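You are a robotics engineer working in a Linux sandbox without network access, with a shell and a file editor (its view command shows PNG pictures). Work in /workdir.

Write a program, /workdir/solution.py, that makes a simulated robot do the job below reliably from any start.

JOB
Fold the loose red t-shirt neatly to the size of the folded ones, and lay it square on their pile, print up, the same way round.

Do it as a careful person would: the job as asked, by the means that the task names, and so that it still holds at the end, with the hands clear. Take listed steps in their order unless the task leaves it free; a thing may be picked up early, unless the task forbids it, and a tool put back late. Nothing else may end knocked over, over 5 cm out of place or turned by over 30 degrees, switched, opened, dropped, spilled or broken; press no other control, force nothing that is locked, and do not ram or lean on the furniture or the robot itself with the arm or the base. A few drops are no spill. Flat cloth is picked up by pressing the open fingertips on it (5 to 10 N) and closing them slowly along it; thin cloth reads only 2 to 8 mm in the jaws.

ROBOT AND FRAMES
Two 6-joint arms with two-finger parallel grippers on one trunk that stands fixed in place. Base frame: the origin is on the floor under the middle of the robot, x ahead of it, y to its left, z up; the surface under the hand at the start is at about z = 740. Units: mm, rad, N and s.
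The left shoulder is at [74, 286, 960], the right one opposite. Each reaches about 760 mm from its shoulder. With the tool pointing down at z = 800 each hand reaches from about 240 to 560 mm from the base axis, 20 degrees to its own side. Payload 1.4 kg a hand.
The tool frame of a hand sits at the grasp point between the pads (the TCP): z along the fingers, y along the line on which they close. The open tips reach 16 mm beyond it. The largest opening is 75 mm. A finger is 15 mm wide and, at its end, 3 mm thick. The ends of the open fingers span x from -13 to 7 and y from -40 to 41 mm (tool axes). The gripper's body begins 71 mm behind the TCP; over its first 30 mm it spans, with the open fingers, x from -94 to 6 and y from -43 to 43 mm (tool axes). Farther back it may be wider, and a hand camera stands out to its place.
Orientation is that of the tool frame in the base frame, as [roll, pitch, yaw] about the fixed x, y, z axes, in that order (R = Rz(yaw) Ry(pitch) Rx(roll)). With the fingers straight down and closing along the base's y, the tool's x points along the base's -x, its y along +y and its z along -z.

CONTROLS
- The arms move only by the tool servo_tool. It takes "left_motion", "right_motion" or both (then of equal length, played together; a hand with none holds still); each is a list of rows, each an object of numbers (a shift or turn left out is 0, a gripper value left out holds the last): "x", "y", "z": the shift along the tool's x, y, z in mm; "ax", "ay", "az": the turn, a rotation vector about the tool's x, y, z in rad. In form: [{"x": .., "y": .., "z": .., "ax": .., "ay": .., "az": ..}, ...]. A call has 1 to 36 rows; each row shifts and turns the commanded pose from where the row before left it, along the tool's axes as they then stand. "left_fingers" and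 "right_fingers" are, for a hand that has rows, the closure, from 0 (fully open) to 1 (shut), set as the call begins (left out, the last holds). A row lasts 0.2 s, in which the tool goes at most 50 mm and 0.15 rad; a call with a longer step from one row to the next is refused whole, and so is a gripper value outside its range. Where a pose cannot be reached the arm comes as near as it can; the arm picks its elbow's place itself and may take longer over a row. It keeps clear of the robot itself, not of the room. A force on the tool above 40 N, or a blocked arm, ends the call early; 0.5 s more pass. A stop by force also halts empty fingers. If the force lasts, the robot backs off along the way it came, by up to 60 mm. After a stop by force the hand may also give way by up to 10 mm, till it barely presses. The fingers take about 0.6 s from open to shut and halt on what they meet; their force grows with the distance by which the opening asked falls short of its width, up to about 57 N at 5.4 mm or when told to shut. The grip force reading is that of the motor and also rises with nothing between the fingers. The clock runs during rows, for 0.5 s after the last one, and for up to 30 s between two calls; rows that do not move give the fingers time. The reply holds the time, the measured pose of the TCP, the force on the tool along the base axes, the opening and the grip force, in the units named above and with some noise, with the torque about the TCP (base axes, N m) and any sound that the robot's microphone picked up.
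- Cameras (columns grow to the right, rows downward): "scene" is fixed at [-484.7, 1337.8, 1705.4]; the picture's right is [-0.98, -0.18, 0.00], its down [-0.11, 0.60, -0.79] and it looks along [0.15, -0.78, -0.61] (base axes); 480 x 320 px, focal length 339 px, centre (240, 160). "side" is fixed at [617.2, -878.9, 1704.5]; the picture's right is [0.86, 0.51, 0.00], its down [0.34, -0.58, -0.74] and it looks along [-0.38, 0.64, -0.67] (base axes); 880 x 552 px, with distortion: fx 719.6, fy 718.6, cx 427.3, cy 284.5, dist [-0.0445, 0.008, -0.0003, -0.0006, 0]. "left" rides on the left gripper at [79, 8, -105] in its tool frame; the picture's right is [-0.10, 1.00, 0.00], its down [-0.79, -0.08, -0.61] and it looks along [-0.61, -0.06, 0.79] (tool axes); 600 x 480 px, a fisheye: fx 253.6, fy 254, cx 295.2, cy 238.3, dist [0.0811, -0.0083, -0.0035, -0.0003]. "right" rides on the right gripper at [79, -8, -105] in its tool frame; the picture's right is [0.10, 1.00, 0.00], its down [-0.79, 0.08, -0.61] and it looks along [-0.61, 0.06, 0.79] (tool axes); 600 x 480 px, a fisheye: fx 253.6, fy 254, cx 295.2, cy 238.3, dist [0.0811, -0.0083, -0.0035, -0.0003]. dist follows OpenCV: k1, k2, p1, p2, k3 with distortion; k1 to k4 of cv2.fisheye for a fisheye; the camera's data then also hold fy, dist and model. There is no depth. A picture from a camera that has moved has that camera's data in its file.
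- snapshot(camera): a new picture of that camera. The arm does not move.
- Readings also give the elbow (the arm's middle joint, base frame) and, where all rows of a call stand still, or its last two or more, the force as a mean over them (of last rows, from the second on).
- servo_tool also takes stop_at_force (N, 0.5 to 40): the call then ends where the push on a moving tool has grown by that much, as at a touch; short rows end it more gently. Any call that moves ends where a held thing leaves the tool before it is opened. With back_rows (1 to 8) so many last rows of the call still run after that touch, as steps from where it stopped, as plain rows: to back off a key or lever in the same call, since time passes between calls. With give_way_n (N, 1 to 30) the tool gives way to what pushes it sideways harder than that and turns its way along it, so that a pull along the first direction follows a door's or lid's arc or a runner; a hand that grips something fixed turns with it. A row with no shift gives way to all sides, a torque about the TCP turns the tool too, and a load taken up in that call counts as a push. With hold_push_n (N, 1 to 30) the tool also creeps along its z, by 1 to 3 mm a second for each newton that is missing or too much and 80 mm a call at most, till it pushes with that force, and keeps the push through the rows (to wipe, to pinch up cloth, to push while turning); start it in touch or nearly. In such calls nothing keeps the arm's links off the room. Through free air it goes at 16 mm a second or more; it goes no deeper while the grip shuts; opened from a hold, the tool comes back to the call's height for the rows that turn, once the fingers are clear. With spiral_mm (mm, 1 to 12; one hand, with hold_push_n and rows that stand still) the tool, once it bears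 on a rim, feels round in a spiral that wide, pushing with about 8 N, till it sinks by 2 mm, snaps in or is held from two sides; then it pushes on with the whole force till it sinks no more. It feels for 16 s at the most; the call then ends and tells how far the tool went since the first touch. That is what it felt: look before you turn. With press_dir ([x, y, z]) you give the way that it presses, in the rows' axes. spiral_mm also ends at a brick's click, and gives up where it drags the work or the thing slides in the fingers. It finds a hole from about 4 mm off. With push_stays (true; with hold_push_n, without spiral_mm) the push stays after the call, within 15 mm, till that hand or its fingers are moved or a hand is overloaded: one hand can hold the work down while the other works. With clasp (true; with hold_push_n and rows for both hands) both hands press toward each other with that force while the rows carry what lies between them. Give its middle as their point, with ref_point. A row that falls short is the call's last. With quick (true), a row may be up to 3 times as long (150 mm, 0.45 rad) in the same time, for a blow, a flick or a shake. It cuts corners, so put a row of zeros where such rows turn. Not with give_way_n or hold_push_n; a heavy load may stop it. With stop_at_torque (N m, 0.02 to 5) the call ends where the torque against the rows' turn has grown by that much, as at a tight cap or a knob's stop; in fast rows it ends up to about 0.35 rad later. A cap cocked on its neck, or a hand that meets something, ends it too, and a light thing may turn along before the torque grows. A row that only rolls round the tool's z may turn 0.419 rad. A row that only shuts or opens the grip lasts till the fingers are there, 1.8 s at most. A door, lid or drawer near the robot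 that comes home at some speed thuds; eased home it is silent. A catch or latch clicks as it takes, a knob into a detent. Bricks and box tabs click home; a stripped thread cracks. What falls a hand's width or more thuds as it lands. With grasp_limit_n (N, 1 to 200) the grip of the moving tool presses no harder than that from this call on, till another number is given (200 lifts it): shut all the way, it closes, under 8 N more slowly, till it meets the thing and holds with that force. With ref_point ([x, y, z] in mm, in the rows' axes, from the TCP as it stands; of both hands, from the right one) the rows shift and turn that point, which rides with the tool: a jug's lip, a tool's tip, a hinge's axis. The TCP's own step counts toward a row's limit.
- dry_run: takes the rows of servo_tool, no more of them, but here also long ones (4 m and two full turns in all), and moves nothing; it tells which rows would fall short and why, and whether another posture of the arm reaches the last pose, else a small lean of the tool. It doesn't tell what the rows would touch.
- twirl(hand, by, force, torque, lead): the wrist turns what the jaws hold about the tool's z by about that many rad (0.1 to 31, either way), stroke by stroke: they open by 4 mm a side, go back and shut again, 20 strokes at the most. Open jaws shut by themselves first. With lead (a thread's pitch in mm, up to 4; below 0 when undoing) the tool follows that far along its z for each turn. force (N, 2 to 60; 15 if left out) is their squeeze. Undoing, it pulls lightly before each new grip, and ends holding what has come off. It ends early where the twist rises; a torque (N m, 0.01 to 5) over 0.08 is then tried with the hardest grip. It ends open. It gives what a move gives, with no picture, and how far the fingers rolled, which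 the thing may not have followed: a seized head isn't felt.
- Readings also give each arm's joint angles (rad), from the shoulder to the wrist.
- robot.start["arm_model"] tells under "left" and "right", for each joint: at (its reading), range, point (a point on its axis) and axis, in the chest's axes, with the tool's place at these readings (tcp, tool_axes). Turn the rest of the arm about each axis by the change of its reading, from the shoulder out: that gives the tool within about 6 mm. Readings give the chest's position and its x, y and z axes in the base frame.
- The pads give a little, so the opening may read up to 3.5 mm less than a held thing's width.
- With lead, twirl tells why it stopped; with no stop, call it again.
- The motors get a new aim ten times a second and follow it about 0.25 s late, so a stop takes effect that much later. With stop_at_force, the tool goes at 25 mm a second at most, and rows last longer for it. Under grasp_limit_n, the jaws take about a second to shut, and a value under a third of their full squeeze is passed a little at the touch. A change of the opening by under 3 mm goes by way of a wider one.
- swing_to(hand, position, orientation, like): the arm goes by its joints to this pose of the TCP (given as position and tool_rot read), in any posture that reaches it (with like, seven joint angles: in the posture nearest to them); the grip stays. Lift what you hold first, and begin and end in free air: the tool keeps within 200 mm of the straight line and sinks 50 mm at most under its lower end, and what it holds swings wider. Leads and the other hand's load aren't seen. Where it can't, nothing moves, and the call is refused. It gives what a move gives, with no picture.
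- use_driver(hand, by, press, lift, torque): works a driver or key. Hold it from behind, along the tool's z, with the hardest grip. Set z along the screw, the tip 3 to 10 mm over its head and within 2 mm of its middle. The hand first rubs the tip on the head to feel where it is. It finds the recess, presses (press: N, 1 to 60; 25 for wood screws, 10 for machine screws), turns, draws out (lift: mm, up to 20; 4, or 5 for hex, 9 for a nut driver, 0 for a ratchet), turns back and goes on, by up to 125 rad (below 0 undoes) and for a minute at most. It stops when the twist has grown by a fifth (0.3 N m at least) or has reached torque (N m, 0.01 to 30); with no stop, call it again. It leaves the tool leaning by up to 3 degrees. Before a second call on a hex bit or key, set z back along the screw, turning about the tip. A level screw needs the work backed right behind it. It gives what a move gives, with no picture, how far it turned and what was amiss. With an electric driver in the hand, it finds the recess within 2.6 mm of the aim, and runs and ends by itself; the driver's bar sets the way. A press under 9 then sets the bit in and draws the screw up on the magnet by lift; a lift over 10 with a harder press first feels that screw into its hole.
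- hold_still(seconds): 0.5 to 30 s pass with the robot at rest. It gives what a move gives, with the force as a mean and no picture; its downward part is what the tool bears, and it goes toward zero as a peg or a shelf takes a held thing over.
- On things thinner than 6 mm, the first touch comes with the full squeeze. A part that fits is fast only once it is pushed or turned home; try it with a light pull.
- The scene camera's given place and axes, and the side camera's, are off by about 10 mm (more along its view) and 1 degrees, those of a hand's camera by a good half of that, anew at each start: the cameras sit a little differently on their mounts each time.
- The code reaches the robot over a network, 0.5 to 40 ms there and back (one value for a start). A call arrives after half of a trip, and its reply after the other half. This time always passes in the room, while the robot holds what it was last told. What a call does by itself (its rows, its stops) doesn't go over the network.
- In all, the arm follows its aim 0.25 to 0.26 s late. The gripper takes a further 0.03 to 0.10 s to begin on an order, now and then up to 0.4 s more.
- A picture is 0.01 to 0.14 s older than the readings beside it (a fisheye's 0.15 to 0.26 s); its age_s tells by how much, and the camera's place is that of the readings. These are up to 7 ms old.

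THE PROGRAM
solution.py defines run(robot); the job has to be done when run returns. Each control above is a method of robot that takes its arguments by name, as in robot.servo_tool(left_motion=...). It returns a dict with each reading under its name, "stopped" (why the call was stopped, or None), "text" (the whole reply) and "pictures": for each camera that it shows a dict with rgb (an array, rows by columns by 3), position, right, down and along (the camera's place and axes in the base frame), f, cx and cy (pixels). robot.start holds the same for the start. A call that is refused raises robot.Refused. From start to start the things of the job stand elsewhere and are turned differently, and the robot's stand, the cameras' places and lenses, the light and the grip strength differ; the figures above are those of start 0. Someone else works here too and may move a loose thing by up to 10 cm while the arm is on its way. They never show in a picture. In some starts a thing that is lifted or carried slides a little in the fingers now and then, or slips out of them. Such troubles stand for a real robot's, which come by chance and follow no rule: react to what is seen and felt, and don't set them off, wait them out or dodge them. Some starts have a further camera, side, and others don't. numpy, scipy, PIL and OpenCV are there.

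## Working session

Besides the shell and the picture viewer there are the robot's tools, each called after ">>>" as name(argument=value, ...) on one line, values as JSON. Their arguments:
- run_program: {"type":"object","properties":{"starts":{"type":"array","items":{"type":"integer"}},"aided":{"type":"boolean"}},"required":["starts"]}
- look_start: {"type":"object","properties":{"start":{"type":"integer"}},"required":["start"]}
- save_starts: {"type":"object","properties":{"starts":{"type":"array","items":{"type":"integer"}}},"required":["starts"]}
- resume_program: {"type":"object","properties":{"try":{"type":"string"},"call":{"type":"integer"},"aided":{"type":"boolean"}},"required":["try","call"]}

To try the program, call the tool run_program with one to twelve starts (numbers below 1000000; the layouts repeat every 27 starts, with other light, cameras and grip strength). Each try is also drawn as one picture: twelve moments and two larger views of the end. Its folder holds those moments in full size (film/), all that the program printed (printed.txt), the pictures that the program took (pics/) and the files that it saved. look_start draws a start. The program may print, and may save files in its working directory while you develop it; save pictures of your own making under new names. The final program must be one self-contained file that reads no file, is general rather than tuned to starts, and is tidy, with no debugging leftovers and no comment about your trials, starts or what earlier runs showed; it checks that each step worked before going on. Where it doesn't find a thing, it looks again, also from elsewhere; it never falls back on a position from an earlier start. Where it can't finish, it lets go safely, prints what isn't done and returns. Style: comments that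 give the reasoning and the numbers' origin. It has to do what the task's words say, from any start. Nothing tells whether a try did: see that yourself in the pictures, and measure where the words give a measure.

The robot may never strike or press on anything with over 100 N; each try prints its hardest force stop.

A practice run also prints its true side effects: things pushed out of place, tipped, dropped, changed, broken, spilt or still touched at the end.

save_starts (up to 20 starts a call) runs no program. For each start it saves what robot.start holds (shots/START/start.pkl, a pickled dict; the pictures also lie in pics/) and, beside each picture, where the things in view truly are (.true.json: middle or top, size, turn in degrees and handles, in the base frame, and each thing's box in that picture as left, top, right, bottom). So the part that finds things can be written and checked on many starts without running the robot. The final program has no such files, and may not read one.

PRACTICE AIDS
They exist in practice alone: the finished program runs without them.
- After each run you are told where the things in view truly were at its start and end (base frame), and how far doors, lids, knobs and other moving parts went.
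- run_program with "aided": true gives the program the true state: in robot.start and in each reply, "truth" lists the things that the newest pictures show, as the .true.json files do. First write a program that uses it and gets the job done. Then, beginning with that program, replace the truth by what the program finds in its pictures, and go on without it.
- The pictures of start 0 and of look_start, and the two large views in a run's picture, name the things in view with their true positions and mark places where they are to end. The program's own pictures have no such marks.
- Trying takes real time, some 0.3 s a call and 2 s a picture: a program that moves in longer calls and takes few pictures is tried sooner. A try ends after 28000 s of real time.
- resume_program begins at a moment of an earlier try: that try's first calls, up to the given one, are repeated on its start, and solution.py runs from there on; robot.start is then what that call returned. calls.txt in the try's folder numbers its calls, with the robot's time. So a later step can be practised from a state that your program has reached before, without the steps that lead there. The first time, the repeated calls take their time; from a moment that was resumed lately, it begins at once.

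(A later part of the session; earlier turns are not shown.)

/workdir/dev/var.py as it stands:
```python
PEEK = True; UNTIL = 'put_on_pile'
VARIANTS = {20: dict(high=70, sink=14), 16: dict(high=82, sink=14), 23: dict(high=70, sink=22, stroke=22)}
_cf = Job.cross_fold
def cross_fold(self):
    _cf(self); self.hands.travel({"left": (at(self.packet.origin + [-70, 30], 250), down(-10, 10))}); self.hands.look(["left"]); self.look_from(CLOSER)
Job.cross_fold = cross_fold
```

View /workdir/view/a.png

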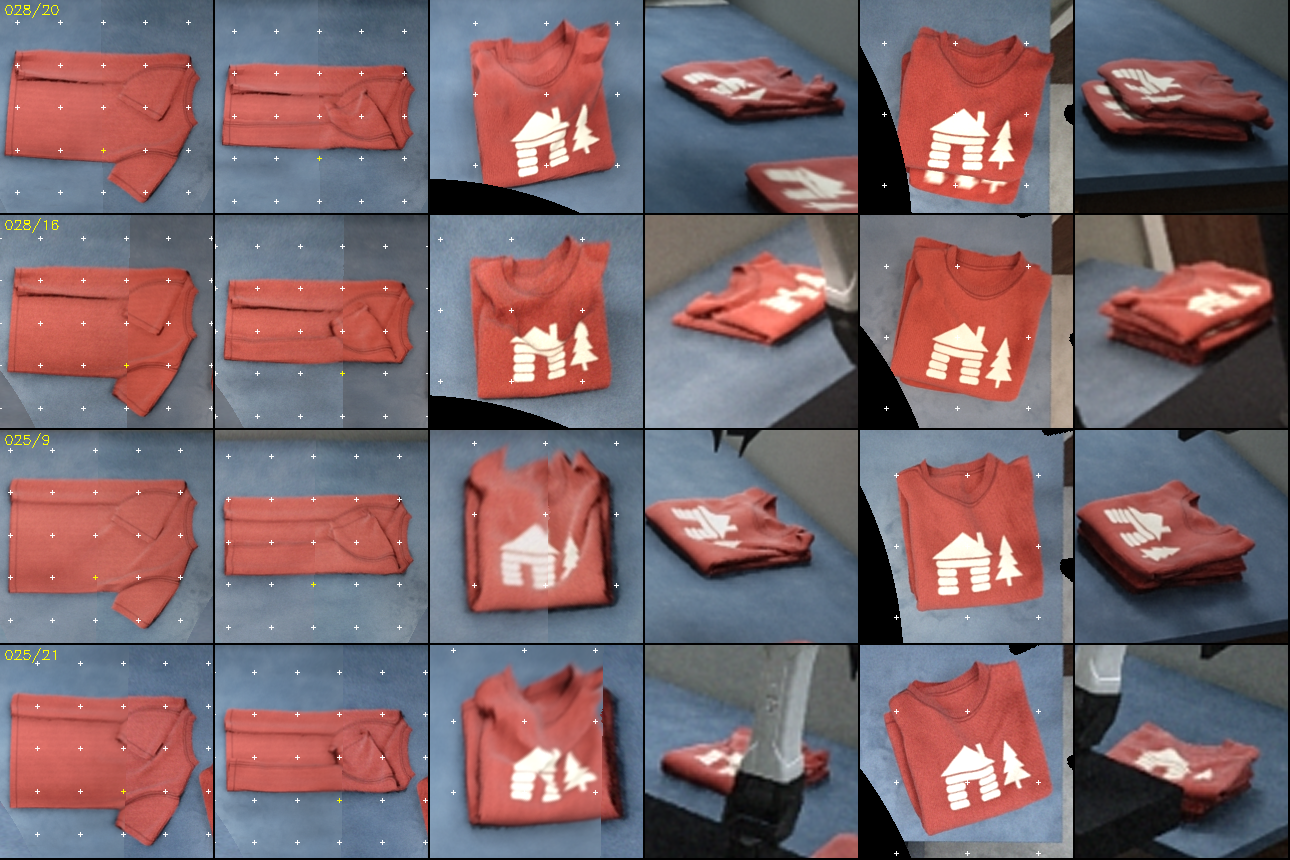

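```bash
cd /workdir; ls; wc -l dev/p*.py dev/dbg.py dev/var.py; cat dev/p0_base.py dev/p1_view.py
```

```text
dev
pics
runs
shots
solution.py
start0
view
  153 dev/p0_base.py
  278 dev/p1_view.py
  178 dev/p2_motion.py
  111 dev/p3_shapes.py
  396 dev/p4_job.py
    6 dev/pile.py
   70 dev/pnp.py
   94 dev/dbg.py
    6 dev/var.py
 1292 total
import time
from contextlib import suppress

import cv2
import numpy as np
from scipy.spatial import ConvexHull, cKDTree
from scipy.spatial.transform import Rotation

HANDS = ("left", "right")
SIDE = {"left": 1.0, "right": -1.0}     # sign of each arm's y
TABLE = 740.0                           # height of the table top
TIP = np.array([-3.0, 0.0, 16.0])       # middle between the ends of the fingers, in tool axes
OPEN = 75.0                             # largest opening of the jaws
UP = np.array([0.0, 0.0, 1.0])


# ---------------------------------------------------------------- geometry

def turn(vector):
    return cv2.Rodrigues(np.asarray(vector, float))[0]


def turn_of(R):
    return Rotation.from_matrix(R).as_rotvec()


def unit(v):
    v = np.asarray(v, float)
    return v / np.maximum(np.linalg.norm(v, axis=-1, keepdims=True), 1e-9)


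def heading(degrees):
    return np.array([np.cos(np.radians(degrees)), np.sin(np.radians(degrees))])


def bearing(v):
    return float(np.degrees(np.arctan2(v[1], v[0])))


def wrap(degrees):
    return (degrees + 180.0) % 360.0 - 180.0


def at(xy, height):
    return np.array([xy[0], xy[1], TABLE + height], float)


def down(yaw=0.0, tilt=0.0):
    """Fingers down and closing across the yaw; tilt swings their ends toward the yaw."""
    return turn(UP * np.radians(yaw)) @ turn([0, -np.radians(tilt), 0]) @ np.diag([-1.0, 1.0, -1.0])


def lean(R, toward, degrees):
    """R with the fingers' ends swung toward a level direction."""
    return turn(np.cross(unit([toward[0], toward[1], 0.0]), UP) * np.radians(degrees)) @ R


def blend(a, b, t):
    """The pose a share t of the way from a to b."""
    return a[0] + (b[0] - a[0]) * t, a[1] @ turn(turn_of(a[1].T @ b[1]) * t)


class Frame:
    """Level axes: u along the angle, v to its left."""

    def __init__(self, origin, angle):
        self.origin, self.angle = np.array(origin, float), float(angle)
        self.u, self.v = heading(angle), heading(angle + 90)

    def __call__(self, u, v):
        return self.origin + np.multiply.outer(u, self.u) + np.multiply.outer(v, self.v)

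    def local(self, points):
        return (np.asarray(points)[..., :2] - self.origin) @ np.array([self.u, self.v]).T


# ---------------------------------------------------------------- the arms' geometry

class Arm:
    """One arm's kinematics, with the errors of its joint readings and of its camera's mount."""

    # Expected size of the errors: six joint zeros (rad), sag of the three pitch joints
    # (rad per N m), turn (rad) and shift (mm) of the camera on the hand, shift (mm) of the whole arm.
    SPREAD = np.r_[[0.008] * 3, [0.04] * 3, [0.002] * 3, [0.012] * 3, [4.0] * 3, [8.0] * 3]

    def __init__(self, model, chest):
        self.used = used = [i for i, axis in enumerate(model["axis"]) if np.any(axis)]
        self.q0 = np.array(model["at"])[used]
        self.axis = unit(np.array(model["axis"])[used])
        self.point = P = np.array(model["point"])[used] + chest
        self.range = np.array(model["range"])[used]
        self.tcp, self.R0 = np.array(model["tcp"]) + chest, np.array(model["tool_axes"]).T
        self.base = P[0, :2]
        wrist = P[5] + self.axis[5] * ((P[4] - P[5]) @ self.axis[5])    # where the last two axes meet
        self.wrist = self.R0.T @ (wrist - self.tcp)
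        self.links = [np.linalg.norm(P[1, :2] - self.base), np.linalg.norm(P[2] - P[1]),
                      np.linalg.norm(P[3] - P[2]), np.linalg.norm(wrist - P[3])]
        self.bend0 = self.q0[3] - self.posture(self.tcp, self.R0)[1]
        self.error = np.zeros(len(self.SPREAD))
        self.table_blue = 0.05          # how blue the table looks to this hand's camera; its pictures raise it

    def chain(self, q):
        """TCP, tool axes, and every joint's point and axis at these angles."""
        R, t, points, axes = np.eye(3), np.zeros(3), [], []
        for axis, point, angle in zip(self.axis, self.point, q - self.q0):
            points.append(R @ point + t)
            axes.append(R @ axis)
            step = turn(axis * angle)
            t, R = t + R @ (point - step @ point), R @ step
        return R @ self.tcp + t, R @ self.R0, np.array(points), np.array(axes)

    def angles(self, tcp, R, q):
        """The joint angles near q that give this pose."""
        for _ in range(12):
            p, Q, points, axes = self.chain(q)
            miss = np.r_[tcp - p, 200 * turn_of(R @ Q.T)]
            if np.abs(miss).max() < 0.5:
                break
            J = np.vstack([np.cross(axes, p - points).T, 200 * axes.T])
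            q = q + np.clip(np.linalg.solve(J.T @ J + 20 * np.eye(6), J.T @ miss), -0.5, 0.5)
        return q

    def correction(self, q, error=None):
        """Shift of the TCP and turn of the hand from where they are read to where they are."""
        error = self.error if error is None else error
        p, R, points, axes = self.chain(q)
        # Rough masses (kg) of upper arm, forearm, wrist and hand; the fitted sag takes up their scale.
        masses = ((0.7, (points[1] + points[2]) / 2), (0.8, (points[2] + points[3]) / 2), (0.4, points[4]), (0.8, points[5]))
        torque = [sum(np.cross(c - points[j], -UP) @ axes[j] * m * 0.0098 for m, c in masses[j - 1:]) for j in (1, 2, 3)]
        p2, R2 = self.chain(q + error[:6] + np.r_[0, error[6:9] * torque, 0, 0])[:2]
        return p2 - p + error[15:], R2 @ R.T

    def posture(self, tcp, R):
        """Shoulder-to-wrist span, wrist bend and hand roll that this pose asks for."""
        offset, upper, fore, last = self.links
        c = tcp + R @ self.wrist
        out = np.append(unit(c[:2] - self.base), 0.0)
        pitch = np.arctan2(R[:, 2] @ out, -R[2, 2])
        r = np.linalg.norm(c[:2] - self.base) - offset - last * np.sin(pitch)
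        h = c[2] + last * np.cos(pitch) - self.point[1, 2]
        span = np.hypot(r, h)
        rise = np.arctan2(h, r) - np.arccos(np.clip((fore**2 + span**2 - upper**2) / (2 * fore * span), -1, 1))
        hinge = out * np.cos(pitch) + UP * np.sin(pitch)
        return span, rise - pitch, np.arctan2(hinge @ R[:, 1], -hinge @ R[:, 0])

    def lean_needed(self, tip, R):
        """Least outward lean (degrees) that keeps the elbow and the wrist off their limits."""
        for degrees in range(0, 80, 2):
            Q = lean(R, tip[:2] - self.base, degrees)
            span, bend, _ = self.posture(tip - Q @ TIP, Q)
            if span < self.links[1] + self.links[2] - 12 and abs(bend + self.bend0) < self.range[3, 1] - 0.05:
                return degrees
        return 80


# ---------------------------------------------------------------- pictures

RED = 0.15          # (R - G) / (R + G) is about 0.35 on the shirts and below 0 on the table
CLOTH = 5.5         # height at which the outline of flat cloth is seen
APEX = np.array([5.5, 2.1, 16.0])   # the corner of a finger's end that its camera sees (y from the jaw's face)
# A finger's cross-sections as (z, x from, x to, thickness); they fix what it hides.
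FINGER = ((16, -13, 5, 3), (-20, -22, 6, 14), (-55, -40, 6, 34), (-75, -40, 6, 34))


class View:
    """A hand camera's picture with the readings that go with it."""

    def __init__(self, hand, arm, picture, reading):
        self.hand, self.arm, self.lens = hand, arm, picture
        self.rgb = picture["rgb"]
        self.q = np.array(reading[hand + "_joint angles"])[arm.used]
        self.tcp = np.array(reading[hand + "_position"], float)
        self.tool = Rotation.from_euler("xyz", reading[hand + "_tool_rot"]).as_matrix()
        self.gap = reading[hand + "_finger_gap"]
        axes = Rotation.from_matrix(np.array([picture[k] for k in ("right", "down", "along")]).T).as_matrix()
        self.mount = self.tool.T @ (np.asarray(picture["position"]) - self.tcp), self.tool.T @ axes
        self.own = np.zeros(6)          # what this one picture is off by beyond the arm's errors
        self.place()
        colour = cv2.GaussianBlur(self.rgb.astype(np.float32), (0, 0), 0.9)
        r, g, b = cv2.split(colour)
        self.red = (r - g) / (r + g + 14)
        self.light = g
        # The table is the bluest large thing in view, by 0.05 to 0.2 as the camera's colour cast has it.
        blue = (b - r) / (b + r + 14)
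        arm.table_blue = max(arm.table_blue, np.percentile(np.where(self.unhidden() & (g > 30), blue, -1), 90))
        self.blue = blue - (0.65 * arm.table_blue - 0.025)      # above 0 on the table, below on grey and white

    def mounted(self, error):
        return self.mount[0] + error[12:15], turn(error[9:12]) @ self.mount[1]

    def pose(self, error=None):
        error = self.arm.error if error is None else error
        shift, rotation = self.arm.correction(self.q, error)
        position, axes = self.mounted(error)
        tool = rotation @ self.tool
        return self.tcp + shift + tool @ position + self.own[3:], turn(self.own[:3]) @ tool @ axes

    def place(self):
        self.position, self.axes = self.pose()

    def pixels(self, rays):
        """Fisheye projection of directions in camera axes."""
        k, across = self.lens["dist"], np.hypot(rays[..., 0], rays[..., 1]) + 1e-9
        t = np.minimum(np.arctan2(across, rays[..., 2]), 1.5)
        scale = t * (1 + t**2 * (k[0] + t**2 * (k[1] + t**2 * (k[2] + t**2 * k[3])))) / across
        return np.stack([self.lens["cx"] + self.lens["f"] * scale * rays[..., 0],
                         self.lens["cy"] + self.lens["fy"] * scale * rays[..., 1]], -1)

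    def rays(self, pixels):
        k = self.lens["dist"]
        a = (pixels - [self.lens["cx"], self.lens["cy"]]) / [self.lens["f"], self.lens["fy"]]
        t = bent = np.linalg.norm(a, axis=-1, keepdims=True) + 1e-9
        for _ in range(8):
            t = bent / (1 + t**2 * (k[0] + t**2 * (k[1] + t**2 * (k[2] + t**2 * k[3]))))
        return np.concatenate([a * np.sin(t) / bent, np.cos(t)], -1)

    def project(self, points):
        return self.pixels((points - self.position) @ self.axes)

    def ground(self, rays, height):
        """Where rays (camera axes) meet the level plane at this height over the table."""
        d = rays @ self.axes.T
        return self.position[:2] + d[..., :2] * ((TABLE + height - self.position[2]) / np.minimum(d[..., 2], -1e-3))[..., None]

    def on_hand(self, points, error=None):
        """Pixels of points given in tool axes."""
        position, axes = self.mounted(self.arm.error if error is None else error)
        return self.pixels((points - position) @ axes)

    def unhidden(self):
        """Mask of the pixels inside the lens's circle that the hand itself does not cover."""
        hidden = np.zeros(self.rgb.shape[:2], np.uint8)
        for side in (-1, 1):
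            corners = [[x, side * (self.gap / 2 + y), z] for z, x0, x1, w in FINGER for x in (x0, x1) for y in (0, w)]
            cv2.fillConvexPoly(hidden, cv2.convexHull(self.on_hand(np.array(corners, float)).astype(np.int32)), 1)
        top = int(self.on_hand(np.array([6.0, 0.0, -55.0]))[1])
        hidden[top:] = 1
        margin = 5 if self.arm.error.any() else 13      # the camera's mount is 10 px off until calibrated
        hidden = cv2.dilate(hidden, cv2.getStructuringElement(cv2.MORPH_ELLIPSE, (2 * margin + 1,) * 2))
        lens = np.zeros_like(hidden)
        cv2.circle(lens, (int(self.lens["cx"]), int(self.lens["cy"])), 292, 1, -1)
        lens[:3] = lens[:, :3] = lens[:, -3:] = 0
        return (lens > 0) & (hidden == 0)

    def edges(self):
        """Rays to the red's border, rays a pixel farther out, and whether table (else print) lies there."""
        def sample(image, p):
            return cv2.remap(image.astype(np.float32), p[None].astype(np.float32), None, cv2.INTER_LINEAR)[0]
        mask = cv2.morphologyEx((self.red > RED).astype(np.uint8), cv2.MORPH_OPEN, np.ones((3, 3), np.uint8))
        found = [c[::2, 0] for c in cv2.findContours(mask, cv2.RETR_LIST, cv2.CHAIN_APPROX_NONE)[0] if len(c) > 12]
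        p = np.vstack(found + [np.zeros((1, 2))]).astype(float)
        smooth = cv2.GaussianBlur(np.clip(self.red, -0.1, 0.4), (0, 0), 1.3)
        out = -unit(np.c_[sample(cv2.Sobel(smooth, -1, 1, 0), p), sample(cv2.Sobel(smooth, -1, 0, 1), p)])
        inner, outer = sample(self.red, p - 3 * out), sample(self.red, p + 3 * out)
        for _ in range(2):      # slide each point to where the redness is halfway between its sides
            slope = np.maximum(sample(self.red, p - out) - sample(self.red, p + out), 0.04) / 2
            p += out * np.clip((sample(self.red, p) - (inner + outer) / 2) / slope, -1, 1)[:, None]
        lighter = sample(self.light, p + 2 * out) / (sample(self.light, p - 3 * out) + 1)
        table = (sample(self.blue, p + 4 * out) > -0.015) & (sample(self.light, p + 4 * out) > 18)
        white = ~table & (lighter > 1.5) & (sample(self.light, p + 2 * out) > 110)
        keep = (table | white) & (inner > RED + 0.03) & (sample(self.unhidden(), p) > 0.99) & (sample(self.blue, p - 3 * out) < -0.05)
        return self.rays(p[keep]), self.rays((p + out)[keep]), table[keep]


def fingertips(views):
    """Pixels of both fingers' ends. Only the fingers stay dark in every one of a hand's pictures."""
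    bright = np.max([v.rgb.max(2) for v in views], 0).astype(np.float32)
    tips = []
    for side in (-1, 1):
        x, y = views[0].on_hand(APEX * [1, side, 1] + [0, side * views[0].gap / 2, 0]).astype(int)
        window = bright[y - 30:y + 45, x - 35:x + 35]
        dark = (window < (np.percentile(window, 8) + np.median(window[:12])) / 2).astype(np.uint8)
        _, label, stats, _ = cv2.connectedComponentsWithStats(dark)
        rows, columns = np.nonzero(label == 1 + np.argmax(stats[1:, cv2.CC_STAT_AREA]))
        end = rows <= rows.min() + 2
        tips.append([x - 35 + columns[end].mean(), y - 30 + rows.min() - 0.5])
    return np.array(tips)


def calibrate(views, arms, region):
    """Fit the arms' errors so that all pictures put the shirt's outline and print in the same place.

    Returns each picture's median misfit in mm."""
    size = len(Arm.SPREAD)
    first = {hand: i * size for i, hand in enumerate(HANDS)}
    spread = np.r_[Arm.SPREAD, Arm.SPREAD, np.tile([0.003] * 3 + [0.7] * 3, len(views))]
    edges = [v.edges() for v in views]
    seen = {hand: fingertips([v for v in views if v.hand == hand]) for hand in HANDS}
    for gate in (45, 35, 25, 18, 12, 8, 6, 4, 4, 3, 3):
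        state = np.r_[arms["left"].error, arms["right"].error, np.concatenate([v.own for v in views])]
        H, g = np.diag(spread**-2), -state / spread**2
        clouds = []
        for i, (view, (rays, beyond, table)) in enumerate(zip(views, edges)):
            # How the camera turns and shifts with each unknown.
            moves = np.zeros((6, len(state)))
            moves[:, 2 * size + 6 * i:2 * size + 6 * i + 6] = np.eye(6)
            for k, step in enumerate(np.diag(Arm.SPREAD * 0.05)):
                position, axes = view.pose(view.arm.error + step)
                moves[:, first[view.hand] + k] = np.r_[turn_of(axes @ view.axes.T), position - view.position] / step[k]
            # The hands are read right to a few millimetres, whatever their turn.
            arm_only = moves.copy()
            arm_only[:, 2 * size:] = arm_only[:, first[view.hand] + 9:first[view.hand] + 15] = 0
            shift = view.arm.correction(view.q)[0]
            J = arm_only[3:] + np.cross(arm_only[:3].T, view.tcp + shift - view.position).T
            H += J.T @ J * 0.05
            g -= J.T @ shift * 0.05
            p = view.ground(rays, CLOTH)
            reach = np.c_[p - view.position[:2], np.full(len(p), TABLE + CLOTH - view.position[2])]
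            use = (np.linalg.norm(reach[:, :2], axis=1) < -1.6 * reach[:, 2]) & region(p, gate + 15) & (table | (gate <= 8))
            along = view.ground(unit(rays + 0.004 * np.cross(rays, unit(beyond - rays))), CLOTH) - p
            normal = unit(along[:, ::-1] * [1, -1])
            pixel = ((view.ground(beyond, CLOTH) - p) * normal).sum(1)
            normal *= np.sign(pixel)[:, None]
            parallax = (reach[:, :2] * normal).sum(1) / -reach[:, 2]
            lifted = np.c_[normal, parallax]
            J = np.c_[np.cross(reach, lifted), lifted]
            clouds.append([x[use] for x in (p, normal, table, J, pixel, parallax)] + [moves])
        keys = [np.c_[p, gate * 1.5 * normal, 1e3 * table] for p, normal, table, *_ in clouds]
        misfits = [[] for _ in views]
        for b, (pb, nb, _, Jb, sb, hb, mb) in enumerate(clouds):
            tree = cKDTree(keys[b])
            for a, (pa, na, table, Ja, sa, ha, ma) in enumerate(clouds):
                if a == b or min(len(pa), len(pb)) < 20:
                    continue
                distance, j = tree.query(keys[a], distance_upper_bound=gate + 2)
                i = np.nonzero(np.isfinite(distance))[0]
                j = j[i]
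                miss = ((pa[i] - pb[j]) * unit(na[i] + nb[j])).sum(1)
                # Folded edges stand up to 10 mm higher than flat ones, so unlike viewing angles count less.
                noise = 0.3 + 0.25 * (sa[i]**2 + sb[j]**2) + (np.where(table[i], 4, 1) * (ha[i] - hb[j]))**2 + (gate / 4)**2 * (gate > 4)
                weight = 0.3 / len(views) / (noise + miss**2)
                J, moves = np.c_[Ja[i], -Jb[j]], np.vstack([ma, mb])
                H += moves.T @ (J.T * weight @ J) @ moves
                g -= moves.T @ (J.T @ (weight * miss))
                misfits[a].append(np.abs(miss))
        for hand in HANDS:
            view = next(v for v in views if v.hand == hand)
            ends = np.array([APEX * [1, side, 1] + [0, side * view.gap / 2, 0] for side in (-1, 1)])
            now = view.on_hand(ends).ravel()
            J = np.zeros((4, len(state)))
            for k, step in enumerate(np.diag(Arm.SPREAD * 0.05)):
                J[:, first[hand] + k] = (view.on_hand(ends, view.arm.error + step).ravel() - now) / step[k]
            H += J.T @ J
            g += J.T @ (seen[hand].ravel() - now)
        state += np.linalg.solve(H, g)
        for hand in HANDS:
            arms[hand].error = state[first[hand]:first[hand] + size].copy()
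        for view, own in zip(views, state[2 * size:].reshape(-1, 6)):
            view.own = own.copy()
            view.place()
    return [np.median(np.concatenate(m + [[9.0]])) for m in misfits]


GRID = 2.0                                              # mm per cell of the plan of the table
PLAN_X, PLAN_Y = np.arange(80, 900, GRID), np.arange(-760, 640, GRID)


def densify(polygon, spacing=3.0):
    """Evenly spaced points of a closed anticlockwise polygon, and its outward normals there."""
    closed = np.vstack([polygon, polygon[:1]])
    length = np.r_[0, np.cumsum(np.linalg.norm(np.diff(closed, axis=0), axis=1))]
    s = np.arange(0, length[-1], spacing)
    points = np.c_[np.interp(s, length, closed[:, 0]), np.interp(s, length, closed[:, 1])]
    along = unit(np.roll(points, -2, 0) - np.roll(points, 2, 0))
    return points, along[:, ::-1] * [1, -1]


class Patch:
    """One connected red area on the table: its outline, and the cells of white print in it."""

    def __init__(self, contour, white, table):
        corner = [PLAN_X[0], PLAN_Y[0]]
        polygon = contour[:, 0, ::-1] * GRID + corner
        if cv2.contourArea(polygon.astype(np.float32), oriented=True) < 0:
            polygon = polygon[::-1]
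        points, self.normals = densify(np.mean([np.roll(polygon, k, 0) for k in (-1, 0, 1)], 0))
        self.points = points + self.normals * GRID / 2       # contours run through the border cells' middles
        inside = cv2.drawContours(np.zeros(white.shape, np.uint8), [contour], -1, 1, -1)
        cells = np.argwhere(inside) * GRID + corner
        self.area, self.centre = len(cells) * GRID**2, cells.mean(0)
        # White specks along the outline are glare on its edge, not print.
        self.print = np.argwhere(cv2.erode(inside, np.ones((7, 7), np.uint8)) & white) * GRID + corner
        # Where no table shows beyond the outline and its shadow, it is only the end of the view.
        beyond = np.array([(self.points + mm * self.normals - corner) / GRID for mm in (5, 9, 14)])
        beyond = np.clip(beyond, 0, np.array(table.shape) - 1).astype(int)
        self.seen = table[beyond[..., 0], beyond[..., 1]].any(0)

    def farthest(self, direction):
        reach = self.points @ unit(direction)
        return self.points[reach > reach.max() - 1.5].mean(0)

    def depth(self, point):
        """Distance of a point from the outline, positive inside."""
        return cv2.pointPolygonTest(self.points.astype(np.float32), (float(point[0]), float(point[1])), True)


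def plan(views, height):
    """Masks over the plan's cells at this height: red, bare table and white print."""
    cells = np.stack(np.meshgrid(PLAN_X, PLAN_Y, [TABLE + height], indexing="ij"), -1)[:, :, 0]
    red, table, white = np.zeros((3,) + cells.shape[:2], bool)
    for view in views:
        pixels = view.project(cells).astype(np.float32)
        redness, blueness, light, free = (cv2.remap(image.astype(np.float32), pixels, None, cv2.INTER_LINEAR)
                                          for image in (view.red, view.blue, view.light, view.unhidden()))
        free = (free > 0.99) & (np.linalg.norm(cells[..., :2] - view.position[:2], axis=-1) < 2.2 * (view.position[2] - TABLE))
        is_red, is_blue = free & (redness > RED), free & (redness < RED) & (blueness > 0)
        if not is_red.any() or not is_blue.any():
            continue
        red |= is_red
        white |= free & ~is_red & (blueness < 0.02) & (light > 1.6 * np.median(light[is_red]))
        table |= is_blue & (light > 0.4 * np.median(light[is_blue]))
    return red, table, white


def patches(views, height=CLOTH):
    """The red areas that the views show, largest first, as seen at this height over the table."""
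    red, table, white = plan(views, height)
    # A raised edge hides the table behind it from one side only: what any view shows as table is table.
    cloth, kernel = (red & ~table).astype(np.uint8), np.ones((3, 3), np.uint8)
    cloth = cv2.morphologyEx(cv2.morphologyEx(cloth, cv2.MORPH_CLOSE, kernel), cv2.MORPH_OPEN, kernel)
    contours = cv2.findContours(cloth, cv2.RETR_EXTERNAL, cv2.CHAIN_APPROX_NONE)[0]
    found = [Patch(c, white, table) for c in contours if cv2.contourArea(c) * GRID**2 > 4000]
    return sorted(found, key=lambda patch: -patch.area)


def front_edge(views):
    """The x at which the table top begins."""
    table = cv2.morphologyEx(plan(views, 0.0)[1].astype(np.uint8), cv2.MORPH_OPEN, np.ones((7, 7), np.uint8))
    _, label, stats, _ = cv2.connectedComponentsWithStats(table)
    table = (label == 1 + np.argmax(stats[1:, cv2.CC_STAT_AREA]))[:, np.abs(PLAN_Y) < 400]
    return float(np.percentile(PLAN_X[np.argmax(table[:, table.any(0)], 0)], 40))
```

```bash
cd /workdir; cat dev/p2_motion.py dev/p3_shapes.py
```

```text
# ---------------------------------------------------------------- moving the hands

class Trouble(Exception):
    """A step did not work."""


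class Hands:
    """Moves of both arms. A pose is (point between the fingers' ends, tool axes), as they truly stand."""

    HOVER = 14.0        # height over the cloth's support from which a hand feels its way down
    TRAVEL = 75.0       # height of the fingertips on the way; the tape gun is 58 mm high
    SQUEEZE = 25        # N; holds the shirt's weight many times over

    def __init__(self, robot):
        self.robot, self.reading = robot, dict(robot.start)
        chest = np.array(robot.start["chest position"])
        self.arms = {hand: Arm(robot.start["arm_model"][hand], chest) for hand in HANDS}
        self.sent, self.aim = {}, {}        # the commanded pose as the robot reckons it, and in truth
        for hand in HANDS:
            self.adopt(hand, self.read(hand))

    def angles(self, hand):
        return np.array(self.reading[hand + "_joint angles"])[self.arms[hand].used]

    def read(self, hand):
        return np.array(self.reading[hand + "_position"], float), Rotation.from_euler("xyz", self.reading[hand + "_tool_rot"]).as_matrix()

    def corrected(self, hand, pose):
        shift, rotation = self.arms[hand].correction(self.angles(hand))
        return pose[0] + shift + rotation @ pose[1] @ TIP, rotation @ pose[1]

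    def tip(self, hand):
        return self.corrected(hand, self.read(hand))[0]

    def holds(self, hand):
        """Shut jaws read under 1 mm when empty."""
        return 1.0 < self.reading[hand + "_finger_gap"] < 20

    def adopt(self, hand, sent):
        self.sent[hand], self.aim[hand] = sent, self.corrected(hand, sent)

    def believe(self, hand, tip):
        """Take the command to stand at this point: pressing moves it by an amount that is not told."""
        self.adopt(hand, (self.sent[hand][0] + tip - self.aim[hand][0], self.sent[hand][1]))

    def servo(self, rows, gap, options):
        arguments = dict(options)
        for hand in rows:
            arguments[hand + "_motion"] = [dict(zip(("x", "y", "z", "ax", "ay", "az"), map(float, row))) for row in rows[hand]]
            opening = gap.get(hand) if isinstance(gap, dict) else gap
            if opening is not None:
                arguments[hand + "_fingers"] = float(1 - opening / OPEN)
        self.reading.update(self.robot.servo_tool(**arguments))
        if self.reading["stopped"] or "out of reach" in self.reading["text"]:
            for hand in rows:
                self.adopt(hand, self.read(hand))
            raise Trouble("a move was cut short: %s" % (self.reading["stopped"] or "out of reach"))

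    def stay(self, hands, rows=1, gap=None, **options):
        self.servo({hand: np.zeros((rows, 6)) for hand in hands}, gap, options)

    def commands(self, hand, path):
        """The poses to command for a path: leaned outward where reach asks for it, with the arm's errors undone."""
        arm, index = self.arms[hand], np.arange(len(path))
        leans, poses = np.zeros(len(path)), path
        for _ in range(2):      # the joints' limits hold for the poses as read, which the first round finds
            leans += [arm.lean_needed(tip, R) for tip, R in poses]
            leans = (leans - 4 * np.abs(index - index[:, None])).max(1)     # eased in and out over the neighbours
            q, poses = self.angles(hand), []
            for (tip, R), degrees in zip(path, leans):
                R = lean(R, tip[:2] - arm.base, degrees)
                q = arm.angles(tip - R @ TIP, R, q)
                shift, rotation = arm.correction(q)
                poses.append((tip - shift + (rotation.T @ R - R) @ TIP, rotation.T @ R))
        return [self.sent[hand]] + [(tip - R @ TIP, R) for tip, R in poses]

    def follow(self, paths, gap=None, step=46.0, **options):
        """Take the hands along their paths, in step with each other, at most step mm a row."""
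        count = max(len(path) for path in paths.values())
        paths = {hand: self.commands(hand, path + path[-1:] * (count - len(path))) for hand, path in paths.items()}
        cost = np.max([[max(np.linalg.norm(b[0] - a[0]) / step, np.linalg.norm(turn_of(a[1].T @ b[1])) / 0.14, 1e-3)
                        for a, b in zip(path, path[1:])] for path in paths.values()], 0)
        total = np.r_[0, np.cumsum(cost)]
        marks = np.interp(np.linspace(0, total[-1], int(np.ceil(total[-1])) + 1)[1:], total, np.arange(count + 1))
        for first in range(0, len(marks), 36):
            rows = {hand: [] for hand in paths}
            for hand, path in paths.items():
                for mark in marks[first:first + 36]:
                    i = min(int(mark), count - 1)
                    (p0, R0), (p1, R1) = self.sent[hand], blend(path[i], path[i + 1], mark - i)
                    rows[hand].append(np.r_[R0.T @ (p1 - p0), turn_of(R0.T @ R1)])
                    self.sent[hand] = p1, R1
            self.servo(rows, gap, options)
        for hand in paths:
            self.adopt(hand, self.sent[hand])

    def move(self, goals, **options):
        """Straight moves through a list of poses for each hand; axes left out stay as they are."""
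        paths = {}
        for hand, poses in goals.items():
            paths[hand], last = [], self.aim[hand]
            for tip, R in poses:
                pose = np.array(tip, float), last[1] if R is None else R
                paths[hand] += [blend(last, pose, t) for t in (0.25, 0.5, 0.75, 1.0)]
                last = pose
        self.follow(paths, **options)

    def travel(self, goals, gap=None, clear=0.0):
        """Go to poses by way of a height that clears everything on the table."""
        level = TABLE + clear + self.TRAVEL
        raised = lambda tip: np.r_[tip[:2], max(tip[2], level)]
        self.move({hand: [(raised(self.aim[hand][0]), None), (raised(tip), R), (tip, R)] for hand, (tip, R) in goals.items()}, gap=gap)

    def settle(self, goals, within=2.5):
        """Joint friction leaves a hand some millimetres off: command the rest."""
        for _ in range(3):
            misses = {hand: tip - self.tip(hand) for hand, tip in goals.items()}
            if max(np.abs(miss * [1, 1, 0.6]).max() for miss in misses.values()) < within:
                break
            self.follow({hand: [(self.aim[hand][0] + 0.85 * miss, self.aim[hand][1])] for hand, miss in misses.items()})

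    def upright(self, hand, xy, yaw, height=0.0):
        """The steepest tool that reaches a spot with both fingertips level, closing as nearly across yaw as may be."""
        arm = self.arms[hand]
        outward = bearing(xy - arm.base)
        off = wrap(yaw - outward)
        if abs(off) > 110:      # the hand rolls 118 degrees either way, and the jaws are alike turned half round
            off = wrap(off + 180)
        for share in (1.0, 0.8, 0.6, 0.4, 0.2, 0.0):
            for tilt in range(0, 42 if share < 0.5 else 26, 2):
                R = down(outward + off * share, tilt if abs(off * share) < 90 else -tilt)
                if not any(arm.lean_needed(at(xy, height + z), R) for z in (-15, 30)):
                    return R
        raise Trouble("the %s hand does not reach %s" % (hand, np.round(xy)))

    def touch(self, spots, gap, force, height=0.0):
        """Set the fingertips down on spots (hand: point, axes) and press."""
        self.travel({hand: (at(xy, height + self.HOVER + 3), R) for hand, (xy, R) in spots.items()}, gap, height)
        self.settle({hand: at(xy, height + self.HOVER) for hand, (xy, R) in spots.items()})
        self.stay(spots, 8, hold_push_n=force)

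    def lift_off(self, hands, by):
        """End a press and rise; the command then lies about 10 mm under the cloth."""
        for hand in hands:
            self.believe(hand, np.r_[self.aim[hand][0][:2], self.tip(hand)[2] - 10])
        self.move({hand: [(self.aim[hand][0] + UP * (by + 10), None)] for hand in hands}, step=25)
        for hand in hands:
            self.believe(hand, self.tip(hand) + UP * 3)

    def pinch(self, spots, gap, force=5, height=0.0):
        """Pinch up the cloth at spots. Returns the hands that hold nothing."""
        self.touch(spots, gap, force, height)
        self.stay(spots, gap=0, hold_push_n=force, grasp_limit_n=self.SQUEEZE)
        self.lift_off(spots, 12)
        return [hand for hand in spots if not self.holds(hand)]

    def wipe(self, track, force, stops=(0.2, 0.55, 1.0), step=20.0):
        """Slide pressing hands along track(t), t from 0 to 1, making up at each stop what they lag."""
        lead = {hand: self.aim[hand][0][:2] - xy for hand, (xy, R) in track(0.0).items()}
        lag = {hand: xy - self.tip(hand)[:2] for hand, (xy, R) in track(0.0).items()}
        for t0, t1 in zip((0.0,) + stops, stops):
            paths = {hand: [] for hand in lead}
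            for share in np.linspace(0, 1, 6)[1:]:
                for hand, (xy, R) in track(t0 + (t1 - t0) * share).items():
                    paths[hand].append((np.r_[xy + lead[hand] + lag[hand] * min(1, 2 * share), self.aim[hand][0][2]], R))
            self.follow(paths, step=step, hold_push_n=force)
            for hand, (xy, R) in track(t1).items():
                lead[hand], lag[hand] = lead[hand] + lag[hand], xy - self.tip(hand)[:2]

    def look(self, hands=HANDS):
        time.sleep(0.4)     # a picture is up to 0.26 s old, and the arm has to be at rest in it
        views = []
        for hand in hands:
            self.reading.update(self.robot.snapshot(camera=hand))
            views.append(View(hand, self.arms[hand], self.reading["pictures"][hand], self.reading))
        return views


# ---------------------------------------------------------------- shapes

# Half the outline of the flat shirt in mm, measured in pictures of it: u runs from the hem to
# the neck, where it is 0. Neck, collar tip, shoulder, cuff's top and bottom, armpit, hem corner.
HALF = np.array([(1, 0), (4, 30), (15, 54), (2, 72), (-11, 100), (-30, 150), (-52, 200), (-88, 265),
                 (-181, 210), (-171, 175), (-420, 175)], float)
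CUFF, ARMPIT, HEM = HALF[7], HALF[9], HALF[10]
PATTERN, PATTERN_NORMALS = densify(np.vstack([HALF, HALF[:0:-1] * [1, -1]]))


def align(points, normals, model, model_normals, frame, gates):
    """Move a frame till a model outline, given in it, lies on observed outline points.

    Returns the frame and how many millimetres of the model's outline are matched."""
    for gate in gates:
        tree = cKDTree(np.c_[frame.local(points), 1.2 * gate * normals @ np.array([frame.u, frame.v]).T])
        distance, nearest = tree.query(np.c_[model, 1.2 * gate * model_normals], distance_upper_bound=gate)
        i = np.nonzero(np.isfinite(distance))[0]
        if len(i) < 12:
            return frame, 0.0
        p, n = model[i], model_normals[i]
        middle = p.mean(0)
        miss = ((frame.local(points[nearest[i]]) - p) * n).sum(1)
        J = np.c_[n, (p - middle)[:, 0] * n[:, 1] - (p - middle)[:, 1] * n[:, 0]]
        weight = 1 / (1 + (4 * miss / gate)**2)
        du, dv, angle = np.linalg.solve(J.T * weight @ J + np.diag([0.3, 0.3, 1000]), J.T @ (weight * miss))
        frame = Frame(Frame(frame(*(middle + [du, dv])), frame.angle + np.degrees(angle))(*-middle), frame.angle + np.degrees(angle))
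    return frame, 3.0 * np.sum(np.abs(miss) < 5)


def fit_shirt(patch, frame, part=lambda u, v: u < np.inf, gates=(60, 45, 35, 25, 18, 12, 10, 10)):
    """The frame of the pattern, or of a part of it, that lies best on a patch's outline."""
    use = part(*PATTERN.T)
    return align(patch.points[patch.seen], patch.normals[patch.seen], PATTERN[use], PATTERN_NORMALS[use], frame, gates)


def find_shirt(patch):
    """The pattern's frame, whichever way the shirt lies: folded-over parts simply find no match."""
    guesses = (Frame(patch.centre - heading(angle) * HEM[0] * 0.45, angle) for angle in range(0, 360, 20))
    return max((fit_shirt(patch, guess) for guess in guesses), key=lambda fit: fit[1])


def drift(old, new, spot, count):
    """How far the count outline points nearest to a spot have shifted between two looks; None if they differ."""
    near = np.nonzero(new.seen)[0]
    near = near[np.argsort(np.linalg.norm(new.points[near] - spot, axis=1))[:count]]
    frame, matched = align(old.points, old.normals, new.points[near] - spot, new.normals[near], Frame(spot, 0), (40, 28, 20, 14, 10))
    return spot - frame.origin if matched > max(60, 1.5 * len(near)) else None


def line_through(points, outward):
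    """A frame on the straight line through most of the points, its u across the line, near the bearing outward."""
    if len(points) < 10:
        raise Trouble("an edge of the shirt is not to be seen")
    out = Frame(points.mean(0), outward)
    u, v = out.local(points).T
    weight = 1.0 * (u > np.percentile(u, 80) - 60)
    for _ in range(8):
        slope, offset = np.polyfit(v, u, 1, w=weight)
        weight = 1 / np.hypot(1, (u - offset - slope * v) / 2)
    return Frame(out(offset, 0), outward - np.degrees(np.arctan(slope)))


def straight_edge(patch, frame, side, span):
    """The line of the outline that faces side (u, v), within a span across that way."""
    outward, across = frame.angle + bearing(side), frame.local(patch.points) @ np.abs(side[::-1])
    facing = patch.seen & (patch.normals @ heading(outward) > 0.75)
    return line_through(patch.points[facing & (across > span[0]) & (across < span[1])], outward)


def crossing(a, b):
    """Where two lines meet."""
    return np.linalg.solve([a.u, b.u], [a.u @ a.origin, b.u @ b.origin])


def mirrored(point, line):
    """A point's image in the line through a frame's origin across its u."""
    return point - 2 * line.local(point)[0] * line.u


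def rectangle(patch, toward):
    """Centre frame and size (length, width) of the box round a patch, its u the side nearest to a bearing."""
    def spans(angle):
        return np.percentile(Frame((0, 0), angle).local(patch.points), (4, 96), axis=0)
    angle = min(toward + np.arange(-45, 45, 0.5), key=lambda a: np.prod(np.diff(spans(a), axis=0)))
    low, high = spans(angle)
    return Frame(Frame((0, 0), angle)(*(low + high) / 2), angle), high - low


def between(a, b, t, pivot):
    """The frame a share t of the way from a to b, with its point pivot going straight."""
    angle = a.angle + wrap(b.angle - a.angle) * t
    return Frame(Frame(a(*pivot) + (b(*pivot) - a(*pivot)) * t, angle)(*-np.array(pivot)), angle)


def trailing(start, goal, size):
    """Frames of a packet drawn by its near right corner from start to goal.

    It follows like a trailer whose axle lies two thirds along its diagonal, so the axle
    has to run on a curve that begins and ends along that diagonal."""
    diagonal, axle = bearing(size), np.array(size) * V.get("axle", 1 / 6)
    a, d = start(*axle), goal(*axle)
    # Turning early and ending on a long bend keeps the corner leading while the packet climbs the pile.
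    b = a - 0.12 * np.linalg.norm(d - a) * heading(start.angle + diagonal)
    c = d + 0.48 * np.linalg.norm(d - a) * heading(goal.angle + diagonal)
    t = np.linspace(0, 1, 41)[:, None]**1.5
    points = (1 - t)**3 * a + 3 * t * (1 - t)**2 * b + 3 * t**2 * (1 - t) * c + t**3 * d
    behind = (1 - t)**2 * (a - b) + 2 * t * (1 - t) * (b - c) + t**2 * (c - d)
    return [Frame(Frame(p, bearing(q) - diagonal)(*-axle), bearing(q) - diagonal) for p, q in zip(points, behind)]
```

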